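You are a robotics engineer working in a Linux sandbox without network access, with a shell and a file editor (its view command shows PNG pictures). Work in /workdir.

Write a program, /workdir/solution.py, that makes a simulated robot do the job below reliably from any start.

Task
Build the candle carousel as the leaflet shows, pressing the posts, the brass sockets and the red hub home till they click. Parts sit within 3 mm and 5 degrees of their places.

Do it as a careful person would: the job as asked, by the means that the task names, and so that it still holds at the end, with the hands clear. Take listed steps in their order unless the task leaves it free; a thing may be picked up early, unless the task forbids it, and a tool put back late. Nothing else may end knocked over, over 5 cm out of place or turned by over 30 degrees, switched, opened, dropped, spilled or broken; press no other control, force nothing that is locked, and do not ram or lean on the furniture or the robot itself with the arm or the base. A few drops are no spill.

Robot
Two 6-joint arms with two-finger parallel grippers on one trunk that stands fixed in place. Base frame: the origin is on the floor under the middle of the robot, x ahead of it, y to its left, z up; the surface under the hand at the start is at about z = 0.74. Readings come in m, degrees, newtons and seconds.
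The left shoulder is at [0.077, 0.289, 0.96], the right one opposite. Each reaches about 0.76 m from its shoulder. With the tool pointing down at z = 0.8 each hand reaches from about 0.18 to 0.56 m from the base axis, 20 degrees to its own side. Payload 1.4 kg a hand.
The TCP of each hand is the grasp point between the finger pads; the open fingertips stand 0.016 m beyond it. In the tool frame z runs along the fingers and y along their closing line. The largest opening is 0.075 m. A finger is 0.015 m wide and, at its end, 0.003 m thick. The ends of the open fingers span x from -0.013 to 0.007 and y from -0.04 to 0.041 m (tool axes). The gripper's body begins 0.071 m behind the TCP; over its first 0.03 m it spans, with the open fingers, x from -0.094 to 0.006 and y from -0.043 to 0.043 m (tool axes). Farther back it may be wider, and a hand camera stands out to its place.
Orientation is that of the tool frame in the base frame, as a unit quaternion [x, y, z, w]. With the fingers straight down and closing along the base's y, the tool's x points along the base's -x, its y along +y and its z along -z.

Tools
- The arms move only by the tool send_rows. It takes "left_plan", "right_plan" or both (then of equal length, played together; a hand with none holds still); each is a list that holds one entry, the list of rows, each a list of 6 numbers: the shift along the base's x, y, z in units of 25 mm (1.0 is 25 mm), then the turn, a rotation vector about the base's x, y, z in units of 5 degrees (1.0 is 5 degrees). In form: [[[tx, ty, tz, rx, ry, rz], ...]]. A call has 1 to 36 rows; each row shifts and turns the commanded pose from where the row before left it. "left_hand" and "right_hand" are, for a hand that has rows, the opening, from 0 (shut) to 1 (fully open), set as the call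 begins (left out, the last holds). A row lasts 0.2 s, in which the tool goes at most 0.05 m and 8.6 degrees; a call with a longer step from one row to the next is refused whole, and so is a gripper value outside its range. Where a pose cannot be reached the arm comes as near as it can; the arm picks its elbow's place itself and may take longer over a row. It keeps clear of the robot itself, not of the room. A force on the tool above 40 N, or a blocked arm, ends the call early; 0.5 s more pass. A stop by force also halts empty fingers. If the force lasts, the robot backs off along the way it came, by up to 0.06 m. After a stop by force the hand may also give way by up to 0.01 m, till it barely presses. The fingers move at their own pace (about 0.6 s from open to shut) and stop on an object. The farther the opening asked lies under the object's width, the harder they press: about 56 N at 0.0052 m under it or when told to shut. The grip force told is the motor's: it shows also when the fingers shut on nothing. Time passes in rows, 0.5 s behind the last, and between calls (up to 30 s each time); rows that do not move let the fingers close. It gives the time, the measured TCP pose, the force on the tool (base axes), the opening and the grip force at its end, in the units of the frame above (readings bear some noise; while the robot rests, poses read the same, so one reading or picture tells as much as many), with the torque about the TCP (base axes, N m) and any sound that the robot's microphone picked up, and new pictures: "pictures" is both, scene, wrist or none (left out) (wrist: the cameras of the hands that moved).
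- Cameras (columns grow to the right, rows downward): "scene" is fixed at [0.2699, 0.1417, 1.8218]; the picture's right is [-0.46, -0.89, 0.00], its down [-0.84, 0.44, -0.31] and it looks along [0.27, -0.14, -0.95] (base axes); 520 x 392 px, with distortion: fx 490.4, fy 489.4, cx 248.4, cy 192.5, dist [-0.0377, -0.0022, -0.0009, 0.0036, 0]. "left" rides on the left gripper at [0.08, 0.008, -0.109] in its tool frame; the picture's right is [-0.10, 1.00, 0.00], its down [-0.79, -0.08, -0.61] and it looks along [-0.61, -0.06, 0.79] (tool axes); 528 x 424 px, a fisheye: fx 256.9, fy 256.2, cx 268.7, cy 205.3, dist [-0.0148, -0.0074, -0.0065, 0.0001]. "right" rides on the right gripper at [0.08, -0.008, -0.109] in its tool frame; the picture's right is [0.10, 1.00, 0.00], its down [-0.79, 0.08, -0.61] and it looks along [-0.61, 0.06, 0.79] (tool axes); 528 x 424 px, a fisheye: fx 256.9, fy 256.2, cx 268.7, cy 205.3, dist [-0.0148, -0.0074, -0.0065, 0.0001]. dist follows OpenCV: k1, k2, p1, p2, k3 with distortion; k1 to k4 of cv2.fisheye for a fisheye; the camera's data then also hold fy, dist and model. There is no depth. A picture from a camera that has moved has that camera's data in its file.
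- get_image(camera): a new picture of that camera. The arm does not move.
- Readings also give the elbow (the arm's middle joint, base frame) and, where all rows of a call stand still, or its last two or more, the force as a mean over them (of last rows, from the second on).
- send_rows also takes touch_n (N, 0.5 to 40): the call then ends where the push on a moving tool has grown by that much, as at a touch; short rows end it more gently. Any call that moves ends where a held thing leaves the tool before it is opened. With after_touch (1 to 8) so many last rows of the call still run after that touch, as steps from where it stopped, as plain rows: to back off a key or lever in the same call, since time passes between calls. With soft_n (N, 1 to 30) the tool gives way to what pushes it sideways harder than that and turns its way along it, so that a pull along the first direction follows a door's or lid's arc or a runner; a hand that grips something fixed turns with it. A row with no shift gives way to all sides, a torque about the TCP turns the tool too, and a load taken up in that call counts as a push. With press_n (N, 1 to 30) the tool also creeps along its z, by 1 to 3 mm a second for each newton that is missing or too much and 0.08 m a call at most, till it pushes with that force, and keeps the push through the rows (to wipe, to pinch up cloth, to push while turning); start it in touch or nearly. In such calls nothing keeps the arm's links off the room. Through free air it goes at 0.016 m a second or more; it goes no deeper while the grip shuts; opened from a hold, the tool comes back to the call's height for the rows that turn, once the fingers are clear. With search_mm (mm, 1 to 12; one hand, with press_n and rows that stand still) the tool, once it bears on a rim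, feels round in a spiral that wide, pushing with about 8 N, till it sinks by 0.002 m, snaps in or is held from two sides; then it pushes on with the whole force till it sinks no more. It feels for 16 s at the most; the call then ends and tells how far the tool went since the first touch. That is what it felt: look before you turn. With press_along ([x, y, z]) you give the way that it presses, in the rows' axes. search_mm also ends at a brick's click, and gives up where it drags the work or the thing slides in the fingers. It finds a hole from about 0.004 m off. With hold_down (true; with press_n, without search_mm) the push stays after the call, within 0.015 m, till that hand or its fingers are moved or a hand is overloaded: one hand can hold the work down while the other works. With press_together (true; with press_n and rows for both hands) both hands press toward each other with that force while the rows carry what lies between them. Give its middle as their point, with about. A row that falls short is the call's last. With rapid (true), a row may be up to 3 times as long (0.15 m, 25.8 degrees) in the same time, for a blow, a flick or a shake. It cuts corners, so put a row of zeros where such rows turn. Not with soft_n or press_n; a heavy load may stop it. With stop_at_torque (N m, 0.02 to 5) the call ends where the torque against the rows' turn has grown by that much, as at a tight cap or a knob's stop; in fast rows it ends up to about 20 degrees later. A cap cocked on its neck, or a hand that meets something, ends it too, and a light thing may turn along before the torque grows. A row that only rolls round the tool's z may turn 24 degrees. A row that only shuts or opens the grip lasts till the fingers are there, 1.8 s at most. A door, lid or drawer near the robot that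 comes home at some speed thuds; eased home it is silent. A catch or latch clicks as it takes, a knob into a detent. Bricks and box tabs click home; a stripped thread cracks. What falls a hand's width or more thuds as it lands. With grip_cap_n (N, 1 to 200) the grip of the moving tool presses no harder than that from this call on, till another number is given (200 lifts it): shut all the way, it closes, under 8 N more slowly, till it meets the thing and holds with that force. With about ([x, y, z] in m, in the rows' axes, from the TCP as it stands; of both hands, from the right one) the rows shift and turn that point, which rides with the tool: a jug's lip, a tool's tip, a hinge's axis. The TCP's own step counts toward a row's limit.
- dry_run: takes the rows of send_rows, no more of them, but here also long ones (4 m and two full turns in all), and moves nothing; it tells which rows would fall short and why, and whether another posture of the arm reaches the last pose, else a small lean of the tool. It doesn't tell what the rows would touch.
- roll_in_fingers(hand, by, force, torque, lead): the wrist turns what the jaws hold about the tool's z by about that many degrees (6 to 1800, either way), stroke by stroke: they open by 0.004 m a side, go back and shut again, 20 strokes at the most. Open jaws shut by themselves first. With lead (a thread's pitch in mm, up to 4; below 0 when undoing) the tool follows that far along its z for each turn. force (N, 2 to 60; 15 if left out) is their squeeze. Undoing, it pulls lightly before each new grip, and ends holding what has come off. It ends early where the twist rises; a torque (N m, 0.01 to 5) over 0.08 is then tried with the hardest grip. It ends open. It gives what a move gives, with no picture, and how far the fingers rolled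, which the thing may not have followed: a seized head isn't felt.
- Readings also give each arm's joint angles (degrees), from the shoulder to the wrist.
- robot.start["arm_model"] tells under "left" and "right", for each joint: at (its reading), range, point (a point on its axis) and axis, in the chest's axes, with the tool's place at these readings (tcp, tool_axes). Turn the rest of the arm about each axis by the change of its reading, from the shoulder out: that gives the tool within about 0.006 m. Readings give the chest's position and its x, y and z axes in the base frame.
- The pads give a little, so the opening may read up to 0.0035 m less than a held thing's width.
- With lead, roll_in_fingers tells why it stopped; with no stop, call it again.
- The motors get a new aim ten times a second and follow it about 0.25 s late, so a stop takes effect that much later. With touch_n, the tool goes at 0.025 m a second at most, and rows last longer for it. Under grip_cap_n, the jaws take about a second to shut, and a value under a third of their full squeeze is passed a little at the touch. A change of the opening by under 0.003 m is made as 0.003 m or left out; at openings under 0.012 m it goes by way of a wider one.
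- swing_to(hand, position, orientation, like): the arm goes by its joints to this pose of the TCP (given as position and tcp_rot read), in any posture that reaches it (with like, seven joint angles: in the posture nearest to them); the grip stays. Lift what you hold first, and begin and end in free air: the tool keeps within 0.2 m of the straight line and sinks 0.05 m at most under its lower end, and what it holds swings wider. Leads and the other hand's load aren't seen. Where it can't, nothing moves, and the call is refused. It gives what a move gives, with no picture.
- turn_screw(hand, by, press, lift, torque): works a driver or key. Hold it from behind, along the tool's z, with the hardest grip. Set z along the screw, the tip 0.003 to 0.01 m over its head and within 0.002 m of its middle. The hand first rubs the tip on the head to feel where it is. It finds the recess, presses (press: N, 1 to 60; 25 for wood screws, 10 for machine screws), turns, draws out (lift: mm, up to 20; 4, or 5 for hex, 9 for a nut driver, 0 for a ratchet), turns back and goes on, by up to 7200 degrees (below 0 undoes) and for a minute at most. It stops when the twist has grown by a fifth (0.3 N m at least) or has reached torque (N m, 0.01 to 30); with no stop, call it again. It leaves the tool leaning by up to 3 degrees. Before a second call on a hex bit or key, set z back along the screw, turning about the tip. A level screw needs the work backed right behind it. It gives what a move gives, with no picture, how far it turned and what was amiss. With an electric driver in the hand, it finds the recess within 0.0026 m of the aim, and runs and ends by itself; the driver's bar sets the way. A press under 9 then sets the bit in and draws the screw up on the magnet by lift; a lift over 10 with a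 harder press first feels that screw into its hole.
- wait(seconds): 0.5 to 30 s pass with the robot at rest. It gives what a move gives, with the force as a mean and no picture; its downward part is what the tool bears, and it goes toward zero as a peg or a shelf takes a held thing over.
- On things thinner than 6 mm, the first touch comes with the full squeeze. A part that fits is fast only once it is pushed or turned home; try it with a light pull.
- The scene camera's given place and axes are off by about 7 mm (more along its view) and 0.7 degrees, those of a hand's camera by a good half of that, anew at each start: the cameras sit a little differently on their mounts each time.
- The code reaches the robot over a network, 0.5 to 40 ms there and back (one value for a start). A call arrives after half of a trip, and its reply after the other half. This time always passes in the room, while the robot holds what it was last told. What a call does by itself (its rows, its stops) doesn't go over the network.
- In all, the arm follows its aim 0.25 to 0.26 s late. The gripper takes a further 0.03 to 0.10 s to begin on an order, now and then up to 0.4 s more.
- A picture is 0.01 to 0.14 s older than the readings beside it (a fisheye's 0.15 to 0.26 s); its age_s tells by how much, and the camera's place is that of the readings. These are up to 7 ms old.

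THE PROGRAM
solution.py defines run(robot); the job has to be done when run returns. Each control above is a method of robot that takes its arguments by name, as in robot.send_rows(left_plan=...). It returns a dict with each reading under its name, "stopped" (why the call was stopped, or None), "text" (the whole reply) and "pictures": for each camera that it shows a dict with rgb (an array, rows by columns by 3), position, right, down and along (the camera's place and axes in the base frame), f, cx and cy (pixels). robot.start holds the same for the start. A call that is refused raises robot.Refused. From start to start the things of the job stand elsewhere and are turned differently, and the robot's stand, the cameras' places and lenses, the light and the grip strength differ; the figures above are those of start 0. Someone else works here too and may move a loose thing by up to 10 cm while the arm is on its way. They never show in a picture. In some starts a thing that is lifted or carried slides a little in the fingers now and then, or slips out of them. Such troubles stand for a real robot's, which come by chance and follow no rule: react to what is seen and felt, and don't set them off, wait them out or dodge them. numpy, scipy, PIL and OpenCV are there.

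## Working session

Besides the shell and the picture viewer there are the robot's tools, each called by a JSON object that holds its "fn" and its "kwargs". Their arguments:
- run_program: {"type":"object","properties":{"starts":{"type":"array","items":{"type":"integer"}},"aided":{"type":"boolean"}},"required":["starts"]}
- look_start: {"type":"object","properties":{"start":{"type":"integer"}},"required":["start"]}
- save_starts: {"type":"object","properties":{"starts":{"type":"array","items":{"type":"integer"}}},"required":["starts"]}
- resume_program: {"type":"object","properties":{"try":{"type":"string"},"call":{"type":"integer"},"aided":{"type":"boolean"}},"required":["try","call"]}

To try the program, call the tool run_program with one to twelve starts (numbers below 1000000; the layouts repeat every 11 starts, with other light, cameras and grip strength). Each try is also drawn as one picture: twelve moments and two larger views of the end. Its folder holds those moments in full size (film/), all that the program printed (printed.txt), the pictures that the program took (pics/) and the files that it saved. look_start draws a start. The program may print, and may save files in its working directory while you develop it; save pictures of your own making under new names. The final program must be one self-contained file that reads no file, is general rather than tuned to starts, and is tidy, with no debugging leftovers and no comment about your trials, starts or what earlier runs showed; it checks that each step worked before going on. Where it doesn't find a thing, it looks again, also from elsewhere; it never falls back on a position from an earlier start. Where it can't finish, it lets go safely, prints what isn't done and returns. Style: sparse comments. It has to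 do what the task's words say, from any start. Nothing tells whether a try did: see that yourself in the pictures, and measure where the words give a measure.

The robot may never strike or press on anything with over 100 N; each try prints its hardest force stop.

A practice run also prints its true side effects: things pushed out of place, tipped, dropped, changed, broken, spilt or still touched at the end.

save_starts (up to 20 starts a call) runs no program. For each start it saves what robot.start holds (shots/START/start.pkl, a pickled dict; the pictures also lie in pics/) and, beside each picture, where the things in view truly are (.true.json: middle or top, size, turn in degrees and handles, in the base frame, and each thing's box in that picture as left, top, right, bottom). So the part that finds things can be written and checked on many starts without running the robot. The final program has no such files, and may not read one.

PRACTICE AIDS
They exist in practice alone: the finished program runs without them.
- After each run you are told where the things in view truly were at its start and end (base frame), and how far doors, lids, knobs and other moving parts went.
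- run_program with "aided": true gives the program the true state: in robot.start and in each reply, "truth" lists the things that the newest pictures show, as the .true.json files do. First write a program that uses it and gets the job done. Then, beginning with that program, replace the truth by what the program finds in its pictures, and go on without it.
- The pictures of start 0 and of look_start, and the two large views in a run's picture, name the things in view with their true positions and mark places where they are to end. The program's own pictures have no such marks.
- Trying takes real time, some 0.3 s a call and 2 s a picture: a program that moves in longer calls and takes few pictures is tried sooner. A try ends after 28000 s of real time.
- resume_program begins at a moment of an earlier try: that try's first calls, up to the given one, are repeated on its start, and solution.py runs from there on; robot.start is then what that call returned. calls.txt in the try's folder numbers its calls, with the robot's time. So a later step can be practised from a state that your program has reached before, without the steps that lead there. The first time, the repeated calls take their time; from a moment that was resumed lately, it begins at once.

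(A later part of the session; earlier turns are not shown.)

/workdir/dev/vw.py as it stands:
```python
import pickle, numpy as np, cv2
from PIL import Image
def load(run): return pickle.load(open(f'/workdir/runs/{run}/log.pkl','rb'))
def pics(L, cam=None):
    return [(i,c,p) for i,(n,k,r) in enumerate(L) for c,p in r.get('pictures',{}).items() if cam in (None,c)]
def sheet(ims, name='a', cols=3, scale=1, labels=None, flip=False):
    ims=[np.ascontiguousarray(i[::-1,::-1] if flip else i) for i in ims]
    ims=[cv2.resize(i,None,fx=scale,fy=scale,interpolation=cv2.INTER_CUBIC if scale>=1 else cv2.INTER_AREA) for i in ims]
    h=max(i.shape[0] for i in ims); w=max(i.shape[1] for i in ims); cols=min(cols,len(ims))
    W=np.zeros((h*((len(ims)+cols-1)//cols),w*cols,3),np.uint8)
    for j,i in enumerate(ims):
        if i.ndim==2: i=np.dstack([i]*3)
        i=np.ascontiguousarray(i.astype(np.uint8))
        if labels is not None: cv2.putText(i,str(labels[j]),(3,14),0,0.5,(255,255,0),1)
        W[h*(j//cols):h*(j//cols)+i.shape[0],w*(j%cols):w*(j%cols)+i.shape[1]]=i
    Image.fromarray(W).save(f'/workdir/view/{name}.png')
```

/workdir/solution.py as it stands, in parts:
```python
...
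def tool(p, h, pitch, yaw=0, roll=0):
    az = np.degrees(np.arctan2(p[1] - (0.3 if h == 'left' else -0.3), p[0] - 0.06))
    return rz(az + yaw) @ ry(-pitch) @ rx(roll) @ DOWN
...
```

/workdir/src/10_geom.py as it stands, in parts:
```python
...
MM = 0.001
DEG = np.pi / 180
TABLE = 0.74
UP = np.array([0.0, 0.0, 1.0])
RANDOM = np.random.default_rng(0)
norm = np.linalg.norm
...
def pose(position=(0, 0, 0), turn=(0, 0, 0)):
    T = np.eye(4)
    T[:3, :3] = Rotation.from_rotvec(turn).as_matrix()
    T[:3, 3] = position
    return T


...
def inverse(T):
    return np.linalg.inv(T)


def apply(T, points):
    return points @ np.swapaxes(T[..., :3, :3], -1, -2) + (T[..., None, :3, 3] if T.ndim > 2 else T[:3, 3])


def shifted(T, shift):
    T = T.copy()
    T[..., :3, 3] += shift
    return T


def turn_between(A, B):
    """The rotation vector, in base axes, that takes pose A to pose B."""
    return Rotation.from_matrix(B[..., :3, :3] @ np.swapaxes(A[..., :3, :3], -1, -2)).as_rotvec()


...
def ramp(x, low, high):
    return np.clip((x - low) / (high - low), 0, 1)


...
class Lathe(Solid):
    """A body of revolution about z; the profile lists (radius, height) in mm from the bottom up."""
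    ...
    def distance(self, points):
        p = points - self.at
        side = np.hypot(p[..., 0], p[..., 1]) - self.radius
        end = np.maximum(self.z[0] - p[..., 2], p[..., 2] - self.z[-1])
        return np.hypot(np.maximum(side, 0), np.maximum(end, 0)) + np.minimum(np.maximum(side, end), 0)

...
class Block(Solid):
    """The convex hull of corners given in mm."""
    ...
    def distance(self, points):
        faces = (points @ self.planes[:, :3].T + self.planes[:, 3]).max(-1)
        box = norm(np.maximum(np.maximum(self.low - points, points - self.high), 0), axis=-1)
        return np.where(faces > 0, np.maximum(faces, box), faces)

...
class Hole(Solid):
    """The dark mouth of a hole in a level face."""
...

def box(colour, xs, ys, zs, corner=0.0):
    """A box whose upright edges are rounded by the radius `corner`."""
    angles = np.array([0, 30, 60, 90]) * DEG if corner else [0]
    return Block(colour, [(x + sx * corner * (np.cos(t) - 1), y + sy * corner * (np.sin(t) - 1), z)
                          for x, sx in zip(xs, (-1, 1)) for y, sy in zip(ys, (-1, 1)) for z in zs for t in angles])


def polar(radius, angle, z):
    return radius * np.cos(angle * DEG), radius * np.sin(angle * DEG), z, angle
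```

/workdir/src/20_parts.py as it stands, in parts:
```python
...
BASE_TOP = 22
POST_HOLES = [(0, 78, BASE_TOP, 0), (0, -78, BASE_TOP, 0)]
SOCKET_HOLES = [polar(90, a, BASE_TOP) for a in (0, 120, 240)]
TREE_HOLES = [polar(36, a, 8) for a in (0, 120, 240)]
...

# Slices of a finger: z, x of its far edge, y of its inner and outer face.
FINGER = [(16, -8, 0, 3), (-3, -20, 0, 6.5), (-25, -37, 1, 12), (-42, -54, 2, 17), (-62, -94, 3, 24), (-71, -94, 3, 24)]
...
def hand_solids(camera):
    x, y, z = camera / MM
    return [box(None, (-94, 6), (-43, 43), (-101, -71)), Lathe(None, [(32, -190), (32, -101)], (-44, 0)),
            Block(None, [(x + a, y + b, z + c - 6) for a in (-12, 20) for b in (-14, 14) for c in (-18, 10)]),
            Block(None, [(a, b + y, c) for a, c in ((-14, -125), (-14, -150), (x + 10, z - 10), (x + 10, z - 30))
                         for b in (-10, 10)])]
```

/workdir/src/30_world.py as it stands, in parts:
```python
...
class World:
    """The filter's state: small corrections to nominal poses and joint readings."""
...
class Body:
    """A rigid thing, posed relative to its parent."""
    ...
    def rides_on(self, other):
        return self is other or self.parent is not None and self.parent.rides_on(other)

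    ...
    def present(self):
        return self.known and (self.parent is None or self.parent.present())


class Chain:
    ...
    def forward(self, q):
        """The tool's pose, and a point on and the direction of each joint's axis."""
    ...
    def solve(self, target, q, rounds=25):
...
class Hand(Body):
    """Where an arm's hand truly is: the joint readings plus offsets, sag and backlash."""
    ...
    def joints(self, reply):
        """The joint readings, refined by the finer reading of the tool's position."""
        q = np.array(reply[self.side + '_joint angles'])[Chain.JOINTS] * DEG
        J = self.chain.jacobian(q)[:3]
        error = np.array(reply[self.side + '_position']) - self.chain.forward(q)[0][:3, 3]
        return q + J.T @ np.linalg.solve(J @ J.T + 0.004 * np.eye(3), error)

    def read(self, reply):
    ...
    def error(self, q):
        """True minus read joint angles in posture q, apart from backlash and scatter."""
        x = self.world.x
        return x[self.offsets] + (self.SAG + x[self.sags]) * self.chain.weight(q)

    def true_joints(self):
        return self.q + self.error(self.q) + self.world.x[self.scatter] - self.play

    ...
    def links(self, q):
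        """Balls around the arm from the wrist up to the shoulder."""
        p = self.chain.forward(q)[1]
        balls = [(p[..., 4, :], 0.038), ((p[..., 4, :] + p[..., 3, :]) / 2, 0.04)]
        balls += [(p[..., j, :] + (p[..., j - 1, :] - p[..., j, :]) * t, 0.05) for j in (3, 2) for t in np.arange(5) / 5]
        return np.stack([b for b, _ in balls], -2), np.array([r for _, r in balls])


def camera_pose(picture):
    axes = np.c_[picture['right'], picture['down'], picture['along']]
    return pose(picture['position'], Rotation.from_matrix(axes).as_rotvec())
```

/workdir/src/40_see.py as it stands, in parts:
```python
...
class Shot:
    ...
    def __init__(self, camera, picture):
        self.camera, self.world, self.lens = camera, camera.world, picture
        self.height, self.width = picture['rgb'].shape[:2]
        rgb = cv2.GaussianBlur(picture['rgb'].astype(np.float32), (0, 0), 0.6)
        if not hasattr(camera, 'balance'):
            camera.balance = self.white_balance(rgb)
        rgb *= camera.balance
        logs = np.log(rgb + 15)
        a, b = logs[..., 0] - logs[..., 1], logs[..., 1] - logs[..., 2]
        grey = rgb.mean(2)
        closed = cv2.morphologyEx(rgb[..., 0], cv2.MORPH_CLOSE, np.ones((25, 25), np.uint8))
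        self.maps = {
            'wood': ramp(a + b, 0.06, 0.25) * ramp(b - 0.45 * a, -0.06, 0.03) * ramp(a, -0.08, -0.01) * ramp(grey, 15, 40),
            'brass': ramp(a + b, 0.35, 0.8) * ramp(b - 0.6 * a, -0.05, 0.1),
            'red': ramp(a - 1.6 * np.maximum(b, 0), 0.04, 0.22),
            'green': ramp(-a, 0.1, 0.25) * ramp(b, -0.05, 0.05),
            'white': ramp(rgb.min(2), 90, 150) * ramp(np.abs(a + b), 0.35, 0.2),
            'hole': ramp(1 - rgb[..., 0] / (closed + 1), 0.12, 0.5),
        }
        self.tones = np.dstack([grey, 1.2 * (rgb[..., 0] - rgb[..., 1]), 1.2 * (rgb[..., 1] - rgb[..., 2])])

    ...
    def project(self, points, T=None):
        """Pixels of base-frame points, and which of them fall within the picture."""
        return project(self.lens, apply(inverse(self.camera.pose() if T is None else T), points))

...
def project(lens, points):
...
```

View /workdir/view/a.png

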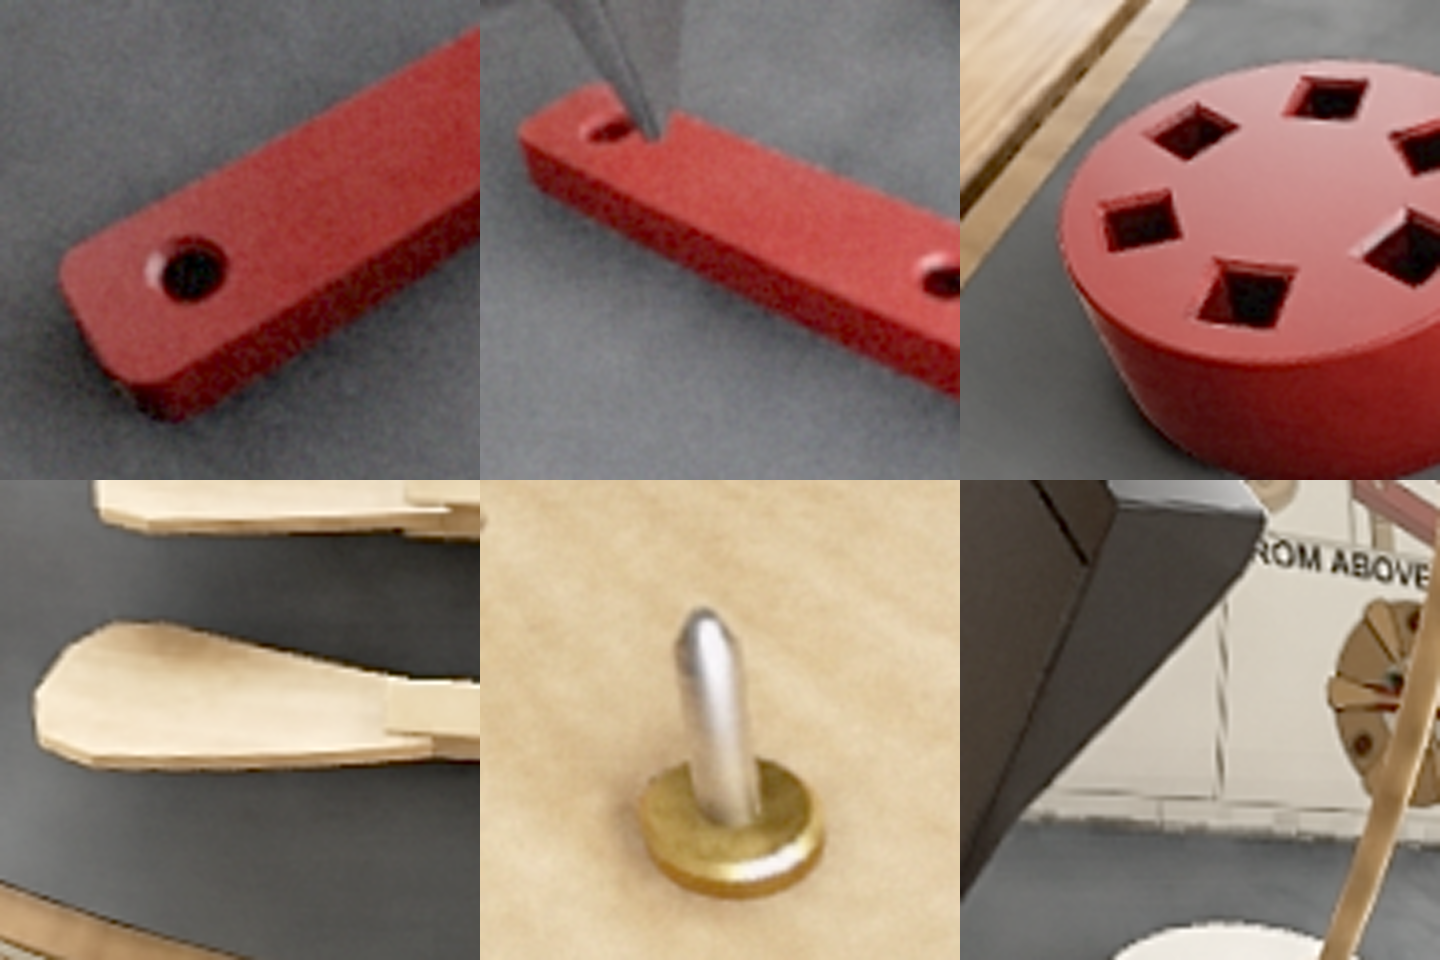

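```bash
cd /workdir; df -h . | tail -1; python3 - <<'E'
s=open('src/10_geom.py').read()
a=s.index("def box("); b=s.index("def polar")
s=s[:a]+'''def box(colour, xs, ys, zs, corner=0.0, bevel=0.0):
    """A box with its upright edges rounded by `corner` and its level edges cut by `bevel`."""
    angles = np.array([0, 30, 60, 90]) * DEG if corner else [0]
    levels = {(zs[0], bevel), (zs[0] + bevel, 0), (zs[1] - bevel, 0), (zs[1], bevel)}
    return Block(colour, [(x + sx * ((corner - cut) * np.cos(t) - corner), y + sy * ((corner - cut) * np.sin(t) - corner), z)
                          for x, sx in zip(xs, (-1, 1)) for y, sy in zip(ys, (-1, 1))
                          for z, cut in sorted(levels) for t in angles])


def disc(colour, radius, height, bevel):
    return Lathe(colour, [(radius - bevel, 0), (radius, bevel), (radius, height - bevel), (radius - bevel, height)])


'''+s[b:]
open('src/10_geom.py','w').write(s)
s=open('src/20_parts.py').read()
a=s.index("SOCKET_HOLES"); b=s.index("# Slices of a finger")
s=s[:a]+'''SOCKET_HOLES = [polar(90, a, BASE_TOP) for a in (0, 125, -125)]
TREE_HOLES = [polar(37, a, 10) for a in (0, 120, 240)]
VANE_HOLES = [polar(19, a, 24) for a in range(0, 360, 60)]
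TRAY_PLACES = {'post': [(26, y, 20) for y in (100, 50)], 'candle': [(26, y, 6) for y in (0, -50, -100)],
               'tree': [(-26, y, 20) for y in (125, 75, 25)], 'socket': [(-26, y, 20) for y in (-25, -75, -125)]}
RACK_PLACES = [(0, 45 * (i - 2.5), 26.2) for i in range(6)]


def vane_solids():
    c, s = np.cos(35 * DEG), np.sin(35 * DEG)
    blade = [(x, side * w * c - t * s, 6 + side * w * s + t * c)
             for x, w in ((36, 9), (87, 21.7), (96.5, 18.7), (101.5, 8)) for side in (-1, 1) for t in (-1.4, 1.4)]
    return [box('wood', (-4.2, 42.2), (-5, 5), (0, 12)), Block('wood', blade), box('wood', (-4, 4), (-4, 4), (-17, 0))]


def kit_shapes():
    """Each part's origin lies on its axis, where it comes to rest on the part beneath it."""
    return {
        'base': [disc('wood', 112, BASE_TOP, 0.5), Lathe('brass', [(8.8, BASE_TOP), (8.8, 25.8)]),
                 Lathe(None, [(2.5, 26), (2.5, 46), (0.8, 50)]),
                 *[Hole(h, 5.1) for h in POST_HOLES], *[Hole(h, 4.1) for h in SOCKET_HOLES]],
        'tray': [box('wood', (-46, 46), (-145, 145), (0, 20), 4.5, 0.6)],
        'rack': [box('wood', (-48.5, 9.5), (-135, 135), (0, 26), 4.5, 0.8)],
        'post': [Lathe('wood', [(4, -12), (4, 0)]),
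                 Lathe('wood', [(9.6, 0), (9.6, 10), (8.1, 14.6), (9.5, 22), (7.5, 29), (7.5, 119.5), (8.6, 122),
                                (8.6, 130)]),
                 Lathe('wood', [(4, 130), (4, 143.5), (1.5, 147.5)])],
        'turntable': [disc('white', 52, 10, 0.5), Lathe('wood', [(9.8, 10), (9.8, 30), (6.8, 34)]),
                      Lathe('wood', [(3.5, 34), (3.5, 166), (1.2, 169.5)]), *[Hole(h, 4.1) for h in TREE_HOLES]],
        'tree': [Lathe('green', [(3.5, -6), (3.5, 0)]),
                 Lathe('green', [(6, 0), (6, 5), (11.9, 5), (11.9, 14.2), (8.7, 19.8), (9.5, 22), (9.5, 29), (6.5, 34.5),
                                 (7, 37), (7, 41), (0.3, 55)])],
        'bar': [box('red', (-13, 13), (-95, 95), (0, 12), 6, 1), *[Hole((0, y, 12, 0), 4.8) for y in (-78, 0, 78)]],
        'socket': [Lathe('brass', [(3.5, -10), (3.5, 0)]),
                   Lathe('brass', [(13.7, 0), (13.7, 3.3), (10.4, 3.3), (10.4, 17.5)])],
        'candle': [Lathe('red', [(7, 0), (7, 61), (2.5, 67.2)]), Lathe(None, [(0.7, 67), (0.7, 71)])],
        'hub': [disc('red', 29, 24, 0.8), *[Hole(h, 4.4, 4) for h in VANE_HOLES]],
        'vane': vane_solids(),
    }


'''+s[b:]
s=s.replace('''            Block(None, [(x + a, y + b, z + c - 6) for a in (-12, 20) for b in (-14, 14) for c in (-18, 10)]),
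            Block(None, [(a, b + y, c) for a, c in ((-14, -125), (-14, -150), (x + 10, z - 10), (x + 10, z - 30))
                         for b in (-10, 10)])]''','''            Block(None, [(x + a, y + b, z + c) for a, c in ((-11, -8), (11, 8), (25, -10), (3, -26)) for b in (-13, 13)]),
            Block(None, [(a, b + y * (a > 0), c + d) for a, c in ((-14, -135), (x + 8, z - 10))
                         for b in (-8, 8) for d in (-8, 8)])]''')
open('src/20_parts.py','w').write(s)
s=open('src/40_see.py').read()
s=s.replace("""        a, b = logs[..., 0] - logs[..., 1], logs[..., 1] - logs[..., 2]
        grey = rgb.mean(2)
""","""        grey = rgb.mean(2)
        bleached = 1 + 1.5 * ramp(grey, 170, 235)
        a, b = (logs[..., 0] - logs[..., 1]) * bleached, (logs[..., 1] - logs[..., 2]) * bleached
""").replace("ramp(np.abs(a + b), 0.35, 0.2)","ramp(np.abs(a + b) / bleached, 0.35, 0.2)")
open('src/40_see.py','w').write(s)
E
cat > src/50_arm.py <<'E'
# ---------------------------------------------------------------- moving

class Trouble(Exception):
    """A step went otherwise than planned."""


DOWN = pose(turn=(0, np.pi, 0))
EASY = np.array([0, 30, 80, 40, 90, 0]) * DEG
FULL_WIDTH = 0.075


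def tool_turn(yaw, pitch):
    """Fingers down, then leant forward by `pitch` toward the heading `yaw`; both may be arrays."""
    T = np.tile(np.eye(4), np.shape(yaw) + (1, 1))
    T[..., :3, :3] = Rotation.from_euler('ZY', np.stack([yaw, -np.asarray(pitch)], -1)).as_matrix()
    return T @ DOWN


class Arm(Hand):
    """Moves a hand in spite of its joints' friction and softness."""
    STIFFNESS = np.array([80, 80, 80, 10, 10, 10])

    def __init__(self, world, side, robot):
        super().__init__(world, side, robot.start)
        self.robot, self.other, self.reply = robot, None, robot.start
        self.friction = np.array([0.25, 1.35, 1.2, 1.05, 0.95, 0.95]) * DEG
        self.breakaway = np.array([0.0, 0.5, 0.4, 0.5, 0.0, 0.0]) * DEG
        self.command, self.doubt = self.q.copy(), np.ones(6)
        self.sounds = []

    def send(self, commands, **options):
        """Plays joint commands as rows, one row to each if it is near enough."""
        rows, T = [], self.chain.forward(self.command)[0]
        commands = np.clip(commands, self.chain.low + 0.5 * DEG, self.chain.high - 0.5 * DEG)
        for goal in self.chain.forward(commands)[0]:
            row = np.r_[(goal[:3, 3] - T[:3, 3]) / 0.025, turn_between(T, goal) / (5 * DEG)]
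            n = int(max(norm(row[:3]) / 1.95, norm(row[3:]) / 1.68)) + 1
            rows += [(row / n).tolist()] * n
            T = goal
        for first in range(0, len(rows), 36):
            self.reply = self.robot.send_rows(**{self.side + '_plan': [rows[first:first + 36]]}, **options)
            self.read(self.reply)
            self.other.read(self.reply)
            if self.reply['stopped'] or 'out of reach' in self.reply['text']:
                self.command, self.doubt = self.q.copy(), np.ones(6)
                raise Trouble(f"the {self.side} arm stopped: {self.reply['stopped'] or 'out of reach'}")
        self.command = commands[-1]

    def follow(self, path, free=True, load=0.0):
        """Runs through true postures, a row to each, leading every joint by its friction."""
        path = np.vstack([self.true_joints(), path])
        steps = np.diff(path, axis=0)
        way = np.sign(steps) * (np.abs(steps).sum(0) > 0.15 * DEG)
        readings = path[1:] - self.error(path[1:]) - self.world.x[self.scatter]
        commands = readings + way * (self.friction + self.LASH) + load
        self.send(np.vstack([commands, commands[-1]]))
        if free:
            # Joints that slid to rest tell where the command really stands, and how great their friction is.
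            slid = np.abs(steps[-4:].sum(0)) > 0.8 * DEG
            over = (self.q - (self.command - way[-1] * self.friction)) * slid
            self.command = self.command + over * self.doubt / (self.doubt + 0.08)
            self.friction -= 0.12 * np.clip(over * way[-1], -0.5 * DEG, 0.5 * DEG) * (self.doubt < 0.2)
            self.doubt = np.where(slid, self.doubt * 0.08 / (self.doubt + 0.08), self.doubt) + 0.015

    def swing(self, q, speed=0.15):
        """A straight move in joint space."""
        start = self.true_joints()
        T = self.chain.forward(np.linspace(start, q, 9))[0]
        length = norm(np.diff(T[:, :3, 3], axis=0), axis=1).sum() + 0.25 * norm(turn_between(T[:-1], T[1:]), axis=1).sum()
        self.follow(start + (q - start) * eased(length / speed)[:, None])

    def line(self, goal, speed=0.06, free=True):
        """A straight move of the tool."""
        T = self.pose()
        shift, turn = goal[:3, 3] - T[:3, 3], turn_between(T, goal)
        poses = np.array([shifted(pose(turn=turn * t) @ shifted(T, -T[:3, 3]), T[:3, 3] + shift * t)
                          for t in eased((norm(shift) + 0.15 * norm(turn)) / speed)])
        path, reached = self.chain.solve(poses, self.true_joints())
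        if not reached.all():
            raise Trouble(f'the {self.side} arm cannot reach that far')
        self.follow(path, free)

    def nudge(self, change):
        """Moves the joints by fractions of a degree, with a short pulse past their friction."""
        way = np.sign(change)
        change = change + (way * self.LASH - self.play) * (way != 0)
        push = self.friction + self.breakaway + 3.0 * np.minimum(np.abs(change), 0.6 * DEG)
        self.send(np.array([self.q + way * push, self.q + np.clip(change, -0.5 * self.friction, 0.5 * self.friction)]))

    def set_width(self, width):
        self.send(self.q[None])
        self.send(self.command[None], **{self.side + '_hand': float(np.clip(width / FULL_WIDTH, 0, 1))})

    def posture(self, targets):
        """Postures for tool poses, and how much room each leaves to the joints' limits."""
        bearing = np.arctan2(*(targets[..., :2, 3] - self.chain.points[0, :2]).T[::-1])
        q, reached = self.chain.solve(targets, EASY - np.eye(6)[0] * np.asarray(bearing)[..., None])
        low = np.maximum(self.chain.low, np.array([-90, -90, 18, -90, 15, -180]) * DEG)
        high = np.minimum(self.chain.high, np.array([90, 180, 160, 90, 165, 180]) * DEG)
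        return q, np.where(reached, np.minimum(q - low, high - q).min(-1), -1)

    def clearance(self, q, width=None, ignore=(), carry=None, cap=0.03):
        """The least gap, up to `cap`, between the arm with its load and all else, for a stack of postures."""
        T = self.chain.forward(q)[0]
        width = self.width if width is None else width
        carried = [(self, np.eye(4))] + [(f, pose((0, s * width / 2, 0))) for f, s in zip(self.fingers, (-1, 1))]
        carried += [(b, b.local()) for b in self.world.bodies
                    if b.parent is self and b.kind in KINDS and b.known and b not in ignore] + (carry or [])
        things = [(s, b.pose()) for b in self.world.bodies if b.present() and not b.rides_on(self) and b not in ignore
                  for s in b.solids if s.hides]
        middles, sizes = np.array([apply(B, s.middle) for s, B in things]), np.array([s.size for s, _ in things])
        other_balls, other_radii = self.other.links(self.other.true_joints())
        balls, radii = self.links(q)
        gap = np.minimum(cap, (norm(balls[:, :, None] - other_balls, axis=-1) - radii[:, None] - other_radii).min((1, 2)))
        gap = np.minimum(gap, (balls[..., 2] - radii).min(1) - TABLE)
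        near = norm(balls[:, :, None] - middles, axis=-1).min((0, 1)) < sizes + 0.05 + cap
        for solid, B in [t for t, n in zip(things, near) if n]:
            gap = np.minimum(gap, (solid.distance(apply(inverse(B), balls)) - radii).min(1))
        for body, local in carried:
            for solid in body.solids:
                if not solid.hides:
                    continue
                S = T @ local
                middle, points = apply(S, solid.middle[None]), apply(S, solid.balls[:, :3])
                gap = np.minimum(gap, points[..., 2].min(1) - TABLE + (4 * MM if body.kind == 'finger' else 0))
                gap = np.minimum(gap, (solid.distance(apply(inverse(S), other_balls)) - other_radii).min(1))
                near = norm(middle - middles, axis=-1) - sizes - solid.size < gap[:, None]
                for j in np.flatnonzero(near.any(0)):
                    k, (other, B) = np.flatnonzero(near[:, j]), things[j]
                    k = k[other.distance(apply(inverse(B), middle[k, 0])) - solid.size < gap[k]]
                    if len(k):
                        there = other.distance(apply(inverse(B), points[k])) - solid.balls[:, 3]
                        back = solid.distance(apply(inverse(S[k]) @ B, other.balls[:, :3])) - other.balls[:, 3]
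                        gap[k] = np.minimum(gap[k], np.minimum(there.min(1), back.min(1)))
        return gap

    def travel(self, goal, ignore=()):
        """Goes to a posture by the shortest roomy way found through raised postures."""
        start = self.true_joints()
        ends = self.clearance(np.array([start, goal]), ignore=ignore)
        T = self.chain.forward(np.array([start, goal]))[0]

        def room(a, b):
            q = np.linspace(a, b, int(np.abs(b - a).max() / (1.5 * DEG)) + 2)
            away = norm(self.chain.forward(q)[0][:, None, :3, 3] - T[:, :3, 3], axis=-1)
            return (self.clearance(q, ignore=ignore) - np.minimum((ends + 0.15 * away).min(1) - 3 * MM, 0.026)).min()

        routes = [[goal]]
        for rise in (0.04, 0.09, 0.15, 0.22):
            raised = []
            for end, q in zip(T, (start, goal)):
                tries = np.array([shifted(end, UP * rise - back * end[:3, 2]) for back in (0, 0.04, 0.08, 0.14)])
                options, reached = self.chain.solve(tries, q)
                raised.append(options[reached.argmax()] if reached.any() else q - rise * np.array([0, 2, 0, 0, 0, 0]))
            routes += [[raised[0], goal], [raised[1], goal], [*raised, goal]]
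        for _ in range(25):
            via = start + (goal - start) * RANDOM.uniform(0, 1, 6) + RANDOM.normal([0, -0.25, 0.05, 0, 0, 0], 0.2)
            routes.append([np.clip(via, self.chain.low + 0.3, self.chain.high - 0.1), goal])
        best = -1, None
        for route in routes:
            worst = 1
            for a, b in zip([start] + route, route):
                worst = min(worst, room(a, b))
                if worst < best[0]:
                    break
            if worst > best[0]:
                best = worst, route
            if worst >= 0:
                break
        if best[0] < -0.012:
            raise Trouble(f'the {self.side} arm finds no free way')
        for q in best[1]:
            self.swing(q)


def eased(seconds):
    t = np.linspace(0, 1, max(int(np.ceil(seconds / 0.2 * 1.25)), 2) + 1)[1:]
    return 0.5 * t + 0.5 * t * t * (3 - 2 * t)


KINDS = ('post', 'turntable', 'tree', 'bar', 'socket', 'candle', 'hub', 'vane')


E
cat > dev/wrap.py <<'E'


# ---- development wrapper
import pickle as _pk, time as _tm, os as _os, traceback as _tb
class _Rec:
    def __init__(s, robot):
        s.r = robot; s.start = robot.start; s.Refused = robot.Refused; s.log = [('start', {}, robot.start)]; s.n = 0
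    def __getattr__(s, name):
        def f(**k):
            r = getattr(s.r, name)(**k); s.n += 1
            s.log.append((name, k, {a: ({c: {x: y for x, y in p.items() if x != 'rgb' or KEEP} for c, p in b.items()} if a == 'pictures' else b) for a, b in r.items()}))
            return r
        return f
KEEP = True
_run = run
def run(robot):
    global REC
    REC = _Rec(robot); np.set_printoptions(precision=2, suppress=True, linewidth=190)
    try: _run(REC)
    except Exception: print(_tb.format_exc()[-1500:])
    finally: _pk.dump(REC.log, open('log.pkl', 'wb'))
E
cat > dev/exp5.py <<'E'
def run(robot):
    w = World(); A = {h: Arm(w, h, robot) for h in ('left', 'right')}; A['left'].other, A['right'].other = A['right'], A['left']
    Body(w, 'x', [box(None, (0, 10), (0, 10), (0, 10))])
    rng = np.random.default_rng(1); out = []
    A['left'].travel(A['left'].posture(shifted(tool_turn(0.3, 0.0), [0.27, 0.42, 0.98]))[0])
    a = A['right']
    for p, pitch, yaw in (([0.47, -0.1, 0.89], 30, 25), ([0.52, -0.14, 0.85], 45, 40)):
        q0 = a.posture(shifted(tool_turn(yaw * DEG, pitch * DEG), p))[0]
        a.travel(q0)
        for i in range(10):
            q = q0 + rng.uniform(-3, 3, 6) * DEG; s = a.true_joints(); a.swing(q, 0.06); out.append(('swing', q - s, a.true_joints() - q, a.friction.copy()))
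        a.swing(q0)
        for hold in (0, 1):
            for i in range(50):
                ex = rng.uniform(0, 3 if hold == 0 else 1.2, 6) * DEG; way = np.sign(q0 - a.q + rng.normal(0, 0.6, 6) * DEG); q = a.q.copy()
                a.send(np.array([q + way * (a.friction + ex)] * (1 + hold) + [q]), **({'pictures': 'wrist'} if hold == 0 and pitch == 30 else {}))
                out.append(('pulse', hold, ex, way, a.q - q, a.q.copy(), robot.n))
    _pk.dump(out, open('out.pkl', 'wb'))
E
cat src/[1-5]*.py dev/exp5.py dev/wrap.py > solution.py; python3 -c "import solution"
```

```text
/dev/vda        252G  1.7G   80G   3% /
```

{"fn": "run_program", "kwargs": {"starts": [0,13], "aided": true}}

```text
start 0: the program ran to its end; ended at 282 s after 225 calls; force stops 0; side effects: none; picture: runs/009_start0/film.png
truly, at the start (base frame, m): carousel base middle [0.484, -0.053, 0.765], turned -90.0 degrees; turntable middle [0.603, 0.161, 0.825], turned -97.0 degrees; fir tree middle [0.532, -0.232, 0.785], turned 1.0 degrees; small candle middle [0.586, -0.356, 0.782], turned 1.0 degrees; fir tree middle [0.533, -0.282, 0.785], turned 1.0 degrees; small candle middle [0.587, -0.406, 0.782], turned 1.0 degrees; fir tree middle [0.533, -0.332, 0.785], turned 1.0 degrees; small candle middle [0.587, -0.456, 0.782], turned 1.0 degrees; cross bar middle [0.385, -0.33, 0.746], turned -100.0 degrees; vane middle [0.473, 0.332, 0.766], turned -12.0 degrees; vane middle [0.463, 0.288, 0.766], turned -12.0 degrees; vane middle [0.453, 0.244, 0.766], turned -12.0 degrees; vane middle [0.444, 0.2, 0.766], turned -12.0 degrees; vane middle [0.434, 0.156, 0.766], turned -12.0 degrees; vane middle [0.424, 0.112, 0.766], turned -12.0 degrees; turned post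 middle [0.584, -0.256, 0.828], turned 1.0 degrees
truly, at the end (base frame, m): carousel base middle [0.484, -0.053, 0.765], turned -90.0 degrees; turntable middle [0.603, 0.161, 0.825], turned -97.0 degrees; fir tree middle [0.532, -0.232, 0.785], turned 1.0 degrees; small candle middle [0.586, -0.356, 0.782], turned 1.0 degrees; fir tree middle [0.533, -0.282, 0.785], turned 1.0 degrees; small candle middle [0.587, -0.406, 0.782], turned 1.0 degrees; fir tree middle [0.533, -0.332, 0.785], turned 1.0 degrees; small candle middle [0.587, -0.456, 0.782], turned 1.0 degrees; cross bar middle [0.385, -0.33, 0.746], turned -100.0 degrees; vane middle [0.473, 0.332, 0.766], turned -12.0 degrees; vane middle [0.463, 0.288, 0.766], turned -12.0 degrees; vane middle [0.453, 0.244, 0.766], turned -12.0 degrees; vane middle [0.444, 0.2, 0.766], turned -12.0 degrees; vane middle [0.434, 0.156, 0.766], turned -12.0 degrees; vane middle [0.424, 0.112, 0.766], turned -12.0 degrees; turned post middle [0.584, -0.256, 0.828], turned 1.0 degrees

start 13: the program ran to its end; ended at 281 s after 225 calls; force stops 0; side effects: none; picture: runs/009_start13/film.png
truly, at the start (base frame, m): carousel base middle [0.538, -0.04, 0.765], turned -89.0 degrees; turntable middle [0.623, 0.176, 0.825], turned -100.0 degrees; fir tree middle [0.526, -0.251, 0.785], turned 7.0 degrees; small candle middle [0.592, -0.369, 0.782], turned 7.0 degrees; fir tree middle [0.532, -0.301, 0.785], turned 7.0 degrees; small candle middle [0.598, -0.419, 0.782], turned 7.0 degrees; fir tree middle [0.538, -0.35, 0.785], turned 7.0 degrees; small candle middle [0.604, -0.468, 0.782], turned 7.0 degrees; cross bar middle [0.367, -0.28, 0.746], turned -116.0 degrees; vane middle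 [0.446, 0.362, 0.766], turned -6.0 degrees; vane middle [0.441, 0.318, 0.766], turned -6.0 degrees; vane middle [0.436, 0.273, 0.766], turned -6.0 degrees; vane middle [0.431, 0.228, 0.766], turned -6.0 degrees; vane middle [0.426, 0.183, 0.766], turned -6.0 degrees; vane middle [0.422, 0.139, 0.766], turned -6.0 degrees; turned post middle [0.58, -0.27, 0.828], turned 7.0 degrees
truly, at the end (base frame, m): carousel base middle [0.538, -0.04, 0.765], turned -89.0 degrees; turntable middle [0.623, 0.176, 0.825], turned -100.0 degrees; fir tree middle [0.526, -0.251, 0.785], turned 7.0 degrees; small candle middle [0.592, -0.369, 0.782], turned 7.0 degrees; fir tree middle [0.532, -0.301, 0.785], turned 7.0 degrees; small candle middle [0.598, -0.419, 0.782], turned 7.0 degrees; fir tree middle [0.538, -0.35, 0.785], turned 7.0 degrees; small candle middle [0.604, -0.468, 0.782], turned 7.0 degrees; cross bar middle [0.367, -0.28, 0.746], turned -116.0 degrees; vane middle [0.446, 0.362, 0.766], turned -6.0 degrees; vane middle [0.441, 0.318, 0.766], turned -6.0 degrees; vane middle [0.436, 0.273, 0.766], turned -6.0 degrees; vane middle [0.431, 0.228, 0.766], turned -6.0 degrees; vane middle [0.426, 0.183, 0.766], turned -6.0 degrees; vane middle [0.422, 0.139, 0.766], turned -6.0 degrees; turned post middle [0.58, -0.27, 0.828], turned 7.0 degrees
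```

```bash
cd /workdir; export OMP_NUM_THREADS=1; cat > dev/an5.py <<'E'
from lib import *
from sfm import bearing
from scipy.optimize import least_squares
for run in sys.argv[1:]:
    O=pickle.load(open(f'runs/{run}/out.pkl','rb'))
    sw=[o for o in O if o[0]=='swing']; d=np.array([o[1] for o in sw])/DEG; e=np.array([o[2] for o in sw])/DEG
    print('swing rms',np.sqrt((e**2).mean(0)),'over',(e*np.sign(d)).mean(0),'fric',sw[0][3]/DEG,sw[-1][3]/DEG)
    for hold in (0,1):
        P=[o for o in O if o[0]=='pulse' and o[1]==hold]; ex=np.array([o[2] for o in P])/DEG; way=np.array([o[3] for o in P]); mv=np.array([o[4] for o in P])/DEG*way
        top=3 if hold==0 else 1.2
        for lo in np.arange(6)*top/6:
            m=(ex>=lo)&(ex<lo+top/6); print(hold,'%.1f'%(lo+top/12),' | '.join('%.2f %.2f ~%.2f'%(mv[m[:,j]&(way[:,j]>0),j].mean(),mv[m[:,j]&(way[:,j]<0),j].mean(),mv[m[:,j],j].std()) for j in range(6)))
    L=load(run); w=World(); h=Hand(w,'right',L[0][2]); idx=[o[6] for o in O if o[0]=='pulse' and o[1]==0][:50]
    Q=np.array([h.joints(r) for n,k,r in L]); p0=L[idx[0]][2]['pictures']['right']; g=lambda p:cv2.cvtColor(p['rgb'],cv2.COLOR_RGB2GRAY)
    T0=camera_pose(p0); mask=np.zeros(g(p0).shape,np.uint8); mask[20:190,60:470]=1
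    pts=cv2.goodFeaturesToTrack(g(p0),60,0.02,8,mask=mask)[:,0]; b=bearing(p0,pts.astype(float))@T0[:3,:3].T; X=T0[:3,3]+b*((0.76-T0[2,3])/b[:,2])[:,None]
    U=np.array([cv2.calcOpticalFlowPyrLK(g(p0),g(L[i][2]['pictures']['right']),pts,None,winSize=(13,13),maxLevel=2)[0] for i in idx])
    def res(x):
        play=np.zeros(6); PL=[play]
        for i in range(1,len(Q)): play=np.clip(play+Q[i]-Q[i-1],-abs(x[:6])*DEG,abs(x[:6])*DEG); PL.append(play)
        C=h.chain.forward((Q-np.array(PL))[idx])[0]@h.camera.nominal; Xs=T0[:3,3]+(X-T0[:3,3])*(1+x[6])
        r=project(p0,apply(inverse(C),Xs))[0]-U; return (r-np.median(r,0)).ravel()
    for x0 in (np.r_[np.full(6,1e-3),0],np.r_[Hand.LASH/DEG,0]):
        s=least_squares(res,x0,loss='soft_l1',f_scale=0.2,diff_step=None,x_scale=0.1,max_nfev=20); print('med res start %.3f end %.3f'%(np.median(abs(res(x0))),np.median(abs(s.fun))),abs(s.x))
E
python3 dev/an5.py 009_start0 009_start13 2>&1 | grep -v Warn
```

```text
swing rms [0.14 0.29 0.28 0.35 0.11 0.14] over [-0.09 -0.21  0.16 -0.17 -0.01  0.04] fric [0.25 1.39 1.2  1.11 0.95 0.95] [0.32 1.67 0.91 1.55 0.94 0.93]
0 0.2 0.02 -0.03 ~0.08 | 0.01 0.01 ~0.04 | 0.07 0.23 ~0.24 | 0.16 0.09 ~0.15 | 0.03 0.05 ~0.07 | 0.08 0.03 ~0.07
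0 0.8 0.13 0.04 ~0.11 | 0.17 0.04 ~0.16 | 0.03 0.26 ~0.24 | 0.31 0.17 ~0.25 | 0.08 0.12 ~0.15 | 0.21 0.20 ~0.14
0 1.2 0.32 0.38 ~0.21 | 0.43 0.14 ~0.31 | 0.37 0.35 ~0.24 | 0.47 0.33 ~0.31 | 0.26 0.39 ~0.18 | 0.36 0.34 ~0.19
0 1.8 0.38 0.38 ~0.16 | 0.69 0.37 ~0.39 | 0.57 0.82 ~0.38 | 0.61 0.54 ~0.33 | 0.65 0.60 ~0.22 | 0.58 0.63 ~0.19
0 2.2 0.33 0.41 ~0.19 | 1.44 1.25 ~0.51 | 0.71 1.12 ~0.36 | 0.93 0.85 ~0.28 | 0.69 0.83 ~0.21 | 0.74 0.83 ~0.20
0 2.8 0.30 0.19 ~0.15 | 1.51 1.22 ~0.45 | 1.36 1.20 ~0.32 | 1.17 0.99 ~0.33 | 0.82 1.13 ~0.27 | 0.98 0.94 ~0.09
1 0.1 0.07 0.02 ~0.08 | 0.06 0.01 ~0.03 | 0.03 0.19 ~0.15 | 0.29 0.04 ~0.17 | 0.02 0.09 ~0.08 | -0.00 0.06 ~0.08
1 0.3 0.02 0.03 ~0.10 | 0.15 0.02 ~0.11 | 0.04 0.55 ~0.28 | 0.33 0.09 ~0.18 | 0.07 0.18 ~0.13 | 0.07 0.28 ~0.14
1 0.5 0.10 0.22 ~0.12 | 0.40 0.12 ~0.20 | 0.27 0.38 ~0.19 | 0.52 0.17 ~0.21 | 0.13 0.34 ~0.15 | 0.15 0.24 ~0.10
1 0.7 0.22 0.20 ~0.14 | 0.58 0.25 ~0.21 | 0.24 0.61 ~0.32 | 0.59 0.22 ~0.24 | 0.25 0.40 ~0.15 | 0.33 0.30 ~0.13
1 0.9 0.41 0.40 ~0.11 | 0.65 0.31 ~0.27 | 0.28 0.56 ~0.23 | 0.76 0.34 ~0.28 | 0.40 0.70 ~0.19 | 0.42 0.58 ~0.16
1 1.1 0.37 0.49 ~0.14 | 0.98 0.60 ~0.28 | 0.71 0.93 ~0.26 | 0.79 0.54 ~0.23 | 0.58 0.67 ~0.13 | 0.59 0.65 ~0.12
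med res start 1.700 end 1.698 [0. 0. 0. 0. 0. 0. 0.]
med res start 2.471 end 1.762 [0.   0.   0.   0.   0.02 0.01 0.09]
swing rms [0.12 0.27 0.22 0.3  0.2  0.16] over [-0.07 -0.2   0.09 -0.07 -0.09  0.04] fric [0.25 1.35 1.2  1.07 0.95 0.95] [0.33 1.66 1.   1.3  1.07 1.03]
0 0.2 0.05 0.03 ~0.07 | -0.01 0.04 ~0.06 | 0.12 0.03 ~0.09 | 0.15 0.14 ~0.14 | 0.02 0.02 ~0.07 | 0.10 0.10 ~0.12
0 0.8 0.20 0.12 ~0.13 | 0.11 0.15 ~0.14 | 0.48 0.18 ~0.25 | 0.34 0.41 ~0.28 | 0.09 0.11 ~0.09 | 0.16 0.30 ~0.15
0 1.2 0.28 0.36 ~0.11 | 0.30 0.41 ~0.27 | 0.58 0.33 ~0.26 | 0.27 0.30 ~0.22 | 0.20 0.41 ~0.17 | 0.50 0.37 ~0.17
0 1.8 0.32 0.41 ~0.11 | 0.46 0.71 ~0.29 | 0.97 0.69 ~0.30 | 0.71 0.58 ~0.28 | 0.52 0.60 ~0.21 | 0.39 0.54 ~0.25
0 2.2 0.36 0.36 ~0.14 | 1.24 1.81 ~0.47 | 0.99 1.06 ~0.21 | 1.01 1.12 ~0.34 | 0.80 0.77 ~0.22 | 0.73 0.98 ~0.20
0 2.8 0.19 0.31 ~0.12 | 1.31 1.42 ~0.36 | 1.06 1.05 ~0.15 | 1.14 1.19 ~0.34 | 0.96 1.14 ~0.26 | 1.06 1.02 ~0.17
1 0.1 0.10 -0.01 ~0.07 | 0.02 0.03 ~0.03 | 0.07 0.02 ~0.08 | 0.08 0.19 ~0.18 | -0.00 0.03 ~0.07 | 0.07 0.09 ~0.09
1 0.3 0.04 0.01 ~0.05 | 0.12 0.07 ~0.11 | 0.36 0.13 ~0.32 | 0.11 0.22 ~0.16 | 0.04 0.06 ~0.06 | 0.15 0.30 ~0.12
1 0.5 0.14 0.13 ~0.07 | 0.28 0.17 ~0.16 | 0.51 0.28 ~0.29 | 0.29 0.31 ~0.26 | 0.12 0.19 ~0.09 | 0.20 0.31 ~0.15
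1 0.7 0.30 0.27 ~0.10 | 0.45 0.33 ~0.10 | 0.56 0.35 ~0.28 | 0.34 0.47 ~0.21 | 0.25 0.41 ~0.14 | 0.42 0.42 ~0.12
1 0.9 0.40 0.44 ~0.11 | 0.64 0.60 ~0.19 | 0.85 0.53 ~0.30 | 0.46 0.45 ~0.22 | 0.35 0.52 ~0.14 | 0.60 0.60 ~0.13
1 1.1 0.39 0.39 ~0.09 | 0.76 0.69 ~0.19 | 0.96 0.80 ~0.28 | 0.63 0.91 ~0.25 | 0.51 0.62 ~0.09 | 0.72 0.69 ~0.13
med res start 1.807 end 1.796 [0. 0. 0. 0. 0. 0. 0.]
med res start 2.505 end 1.831 [0.   0.   0.   0.   0.04 0.03 0.  ]
```

```bash
cd /workdir; export OMP_NUM_THREADS=1; cat > dev/an6.py <<'E'
from lib import *
from sfm import bearing
from scipy.optimize import least_squares
for run in sys.argv[1:]:
    O=pickle.load(open(f'runs/{run}/out.pkl','rb'))
    L=load(run); w=World(); h=Hand(w,'right',L[0][2]); idx=[o[6] for o in O if o[0]=='pulse' and o[1]==0][:50]
    Q=np.array([h.joints(r) for n,k,r in L]); p0=L[idx[0]][2]['pictures']['right']; g=lambda p:cv2.cvtColor(p['rgb'],cv2.COLOR_RGB2GRAY)
    T0=camera_pose(p0); mask=np.zeros(g(p0).shape,np.uint8); mask[20:170,60:470]=1
    pts=cv2.goodFeaturesToTrack(g(p0),40,0.03,8,mask=mask)[:,0]; b=bearing(p0,pts.astype(float))@T0[:3,:3].T; X=T0[:3,3]+b*((0.76-T0[2,3])/b[:,2])[:,None]
    U=np.array([cv2.calcOpticalFlowPyrLK(g(p0),g(L[i][2]['pictures']['right']),pts,None,winSize=(13,13),maxLevel=2)[0] for i in idx])
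    C=h.chain.forward(Q[idx])[0]@h.camera.nominal
    r=project(p0,apply(inverse(C),X))[0]-U
    r2=project(p0,apply(inverse(np.array([camera_pose(L[i][2]['pictures']['right']) for i in idx])),X))[0]-U
    for j,i in enumerate(idx[:22]): print(i,(Q[i]-Q[i-1])/DEG,np.median(U[j]-pts,0),np.median(r[j],0),np.median(r2[j],0),np.median(abs(r[j]-np.median(r[j],0)),0),L[i][2]['pictures']['right']['age_s'])
    im=p0['rgb'].copy()
    for p in pts: cv2.circle(im,tuple(p.astype(int)),2,(255,0,255))
    sheet([im,L[idx[5]][2]['pictures']['right']['rgb']],'a',2,1.2)
E
python3 dev/an6.py 009_start0
```

```text
14 [-0.14 -0.01  0.37 -0.86  0.58  0.21] [0. 0.] [-0.59 -0.89] [0. 0.] [0.09 0.16] 0.163
15 [-0.36  0.18 -0.79 -0.07 -0.88 -1.01] [ 5.33 -5.25] [-6.77 -1.2 ] [-6.83 -0.86] [0.87 0.47] 0.181
16 [0.06 0.06 1.17 0.38 0.48 0.51] [-7.73  5.93] [ 7.27 -0.01] [7.63 0.39] [0.75 0.49] 0.166
17 [-0.    1.44  0.57  1.26  0.9  -0.6 ] [ 0.28 19.96] [3.19 4.25] [3.38 4.91] [5.2  6.63] 0.175
18 [ 0.27 -0.07 -0.81 -0.08 -0.19  1.1 ] [-9.34 18.25] [8.8  2.14] [8.99 2.64] [1.51 0.73] 0.183
19 [-0.32 -0.62  1.02 -0.02 -0.19 -0.2 ] [ 1.73 22.01] [-0.54  0.57] [-0.2   1.07] [0.9  2.67] 0.167
20 [-0.16 -1.69 -0.81 -1.46  0.99 -1.  ] [16.4  -5.25] [-8.17  2.6 ] [-7.91  3.45] [1.85 1.33] 0.176
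21 [-0.64  1.4  -0.   -0.65 -0.59  0.1 ] [9.9  6.12] [ 0.59 -1.72] [ 0.85 -0.99] [0.78 0.79] 0.161
22 [ 0.14 -1.4  -0.12  0.72 -0.41  0.5 ] [ 6.2 -2.4] [ 1.91 -0.49] [2.39 0.1 ] [0.49 0.33] 0.178
23 [ 0.02  0.95  1.03  0.61 -0.37  0.79] [-3.18 16.19] [ 7.81 -1.49] [ 8.01 -0.99] [1.38 0.84] 0.154
24 [ 0.03 -1.3  -0.18 -0.18 -1.01 -0.2 ] [-3.39  2.52] [3.84 1.43] [4.21 2.27] [0.64 0.46] 0.162
25 [ 0.01  0.82 -0.1  -0.31  0.09  0.  ] [-2.37  7.7 ] [ 2.54 -0.05] [2.87 0.5 ] [0.55 0.48] 0.17
26 [ 0.38  0.06 -1.01  0.06  0.01 -0.9 ] [-5.   -1.58] [3.55 0.42] [3.92 1.33] [0.54 0.35] 0.178
27 [0.51 0.42 0.   0.84 0.1  0.5 ] [-10.17   5.83] [4.56 0.68] [4.89 1.07] [0.81 0.46] 0.162
28 [-0.2  -0.45  0.43 -0.89  0.8   0.7 ] [0.21 2.52] [-0.53  0.15] [-0.1   0.42] [0.16 0.19] 0.18
29 [-0.11  0.44 -0.04 -0.01 -0.2  -0.  ] [-2.2   5.78] [ 1.36 -0.16] [1.64 0.32] [0.45 0.48] 0.165
30 [-0.01  0.03  0.02  0.   -0.1  -0.3 ] [-2.7   5.81] [ 1.7  -0.21] [1.75 0.41] [0.85 0.59] 0.183
31 [-0.05 -1.7  -1.46  0.64 -0.12  0.6 ] [  1.55 -21.48] [-1.27  5.93] [-0.51  6.54] [0.51 0.89] 0.168
32 [ 0.01  0.57  0.15  0.53 -0.5   0.1 ] [-2.55 -6.2 ] [0.53 0.05] [0.61 0.64] [0.22 0.37] 0.176
33 [-0.   -0.01  1.55 -0.75  1.   -0.2 ] [1.23 2.69] [ 0.52 -1.27] [ 1.12 -0.84] [0.5  0.44] 0.16
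34 [-0.75  0.04 -0.64  0.79 -0.78 -0.9 ] [4.65 1.09] [-0.52 -0.45] [-0.36  0.27] [0.62 0.38] 0.168
35 [ 0.35  0.44  0.97 -0.15  0.08 -0.09] [-2.09 12.1 ] [ 3.31 -0.96] [ 4.   -0.42] [0.71 0.72] 0.176
```

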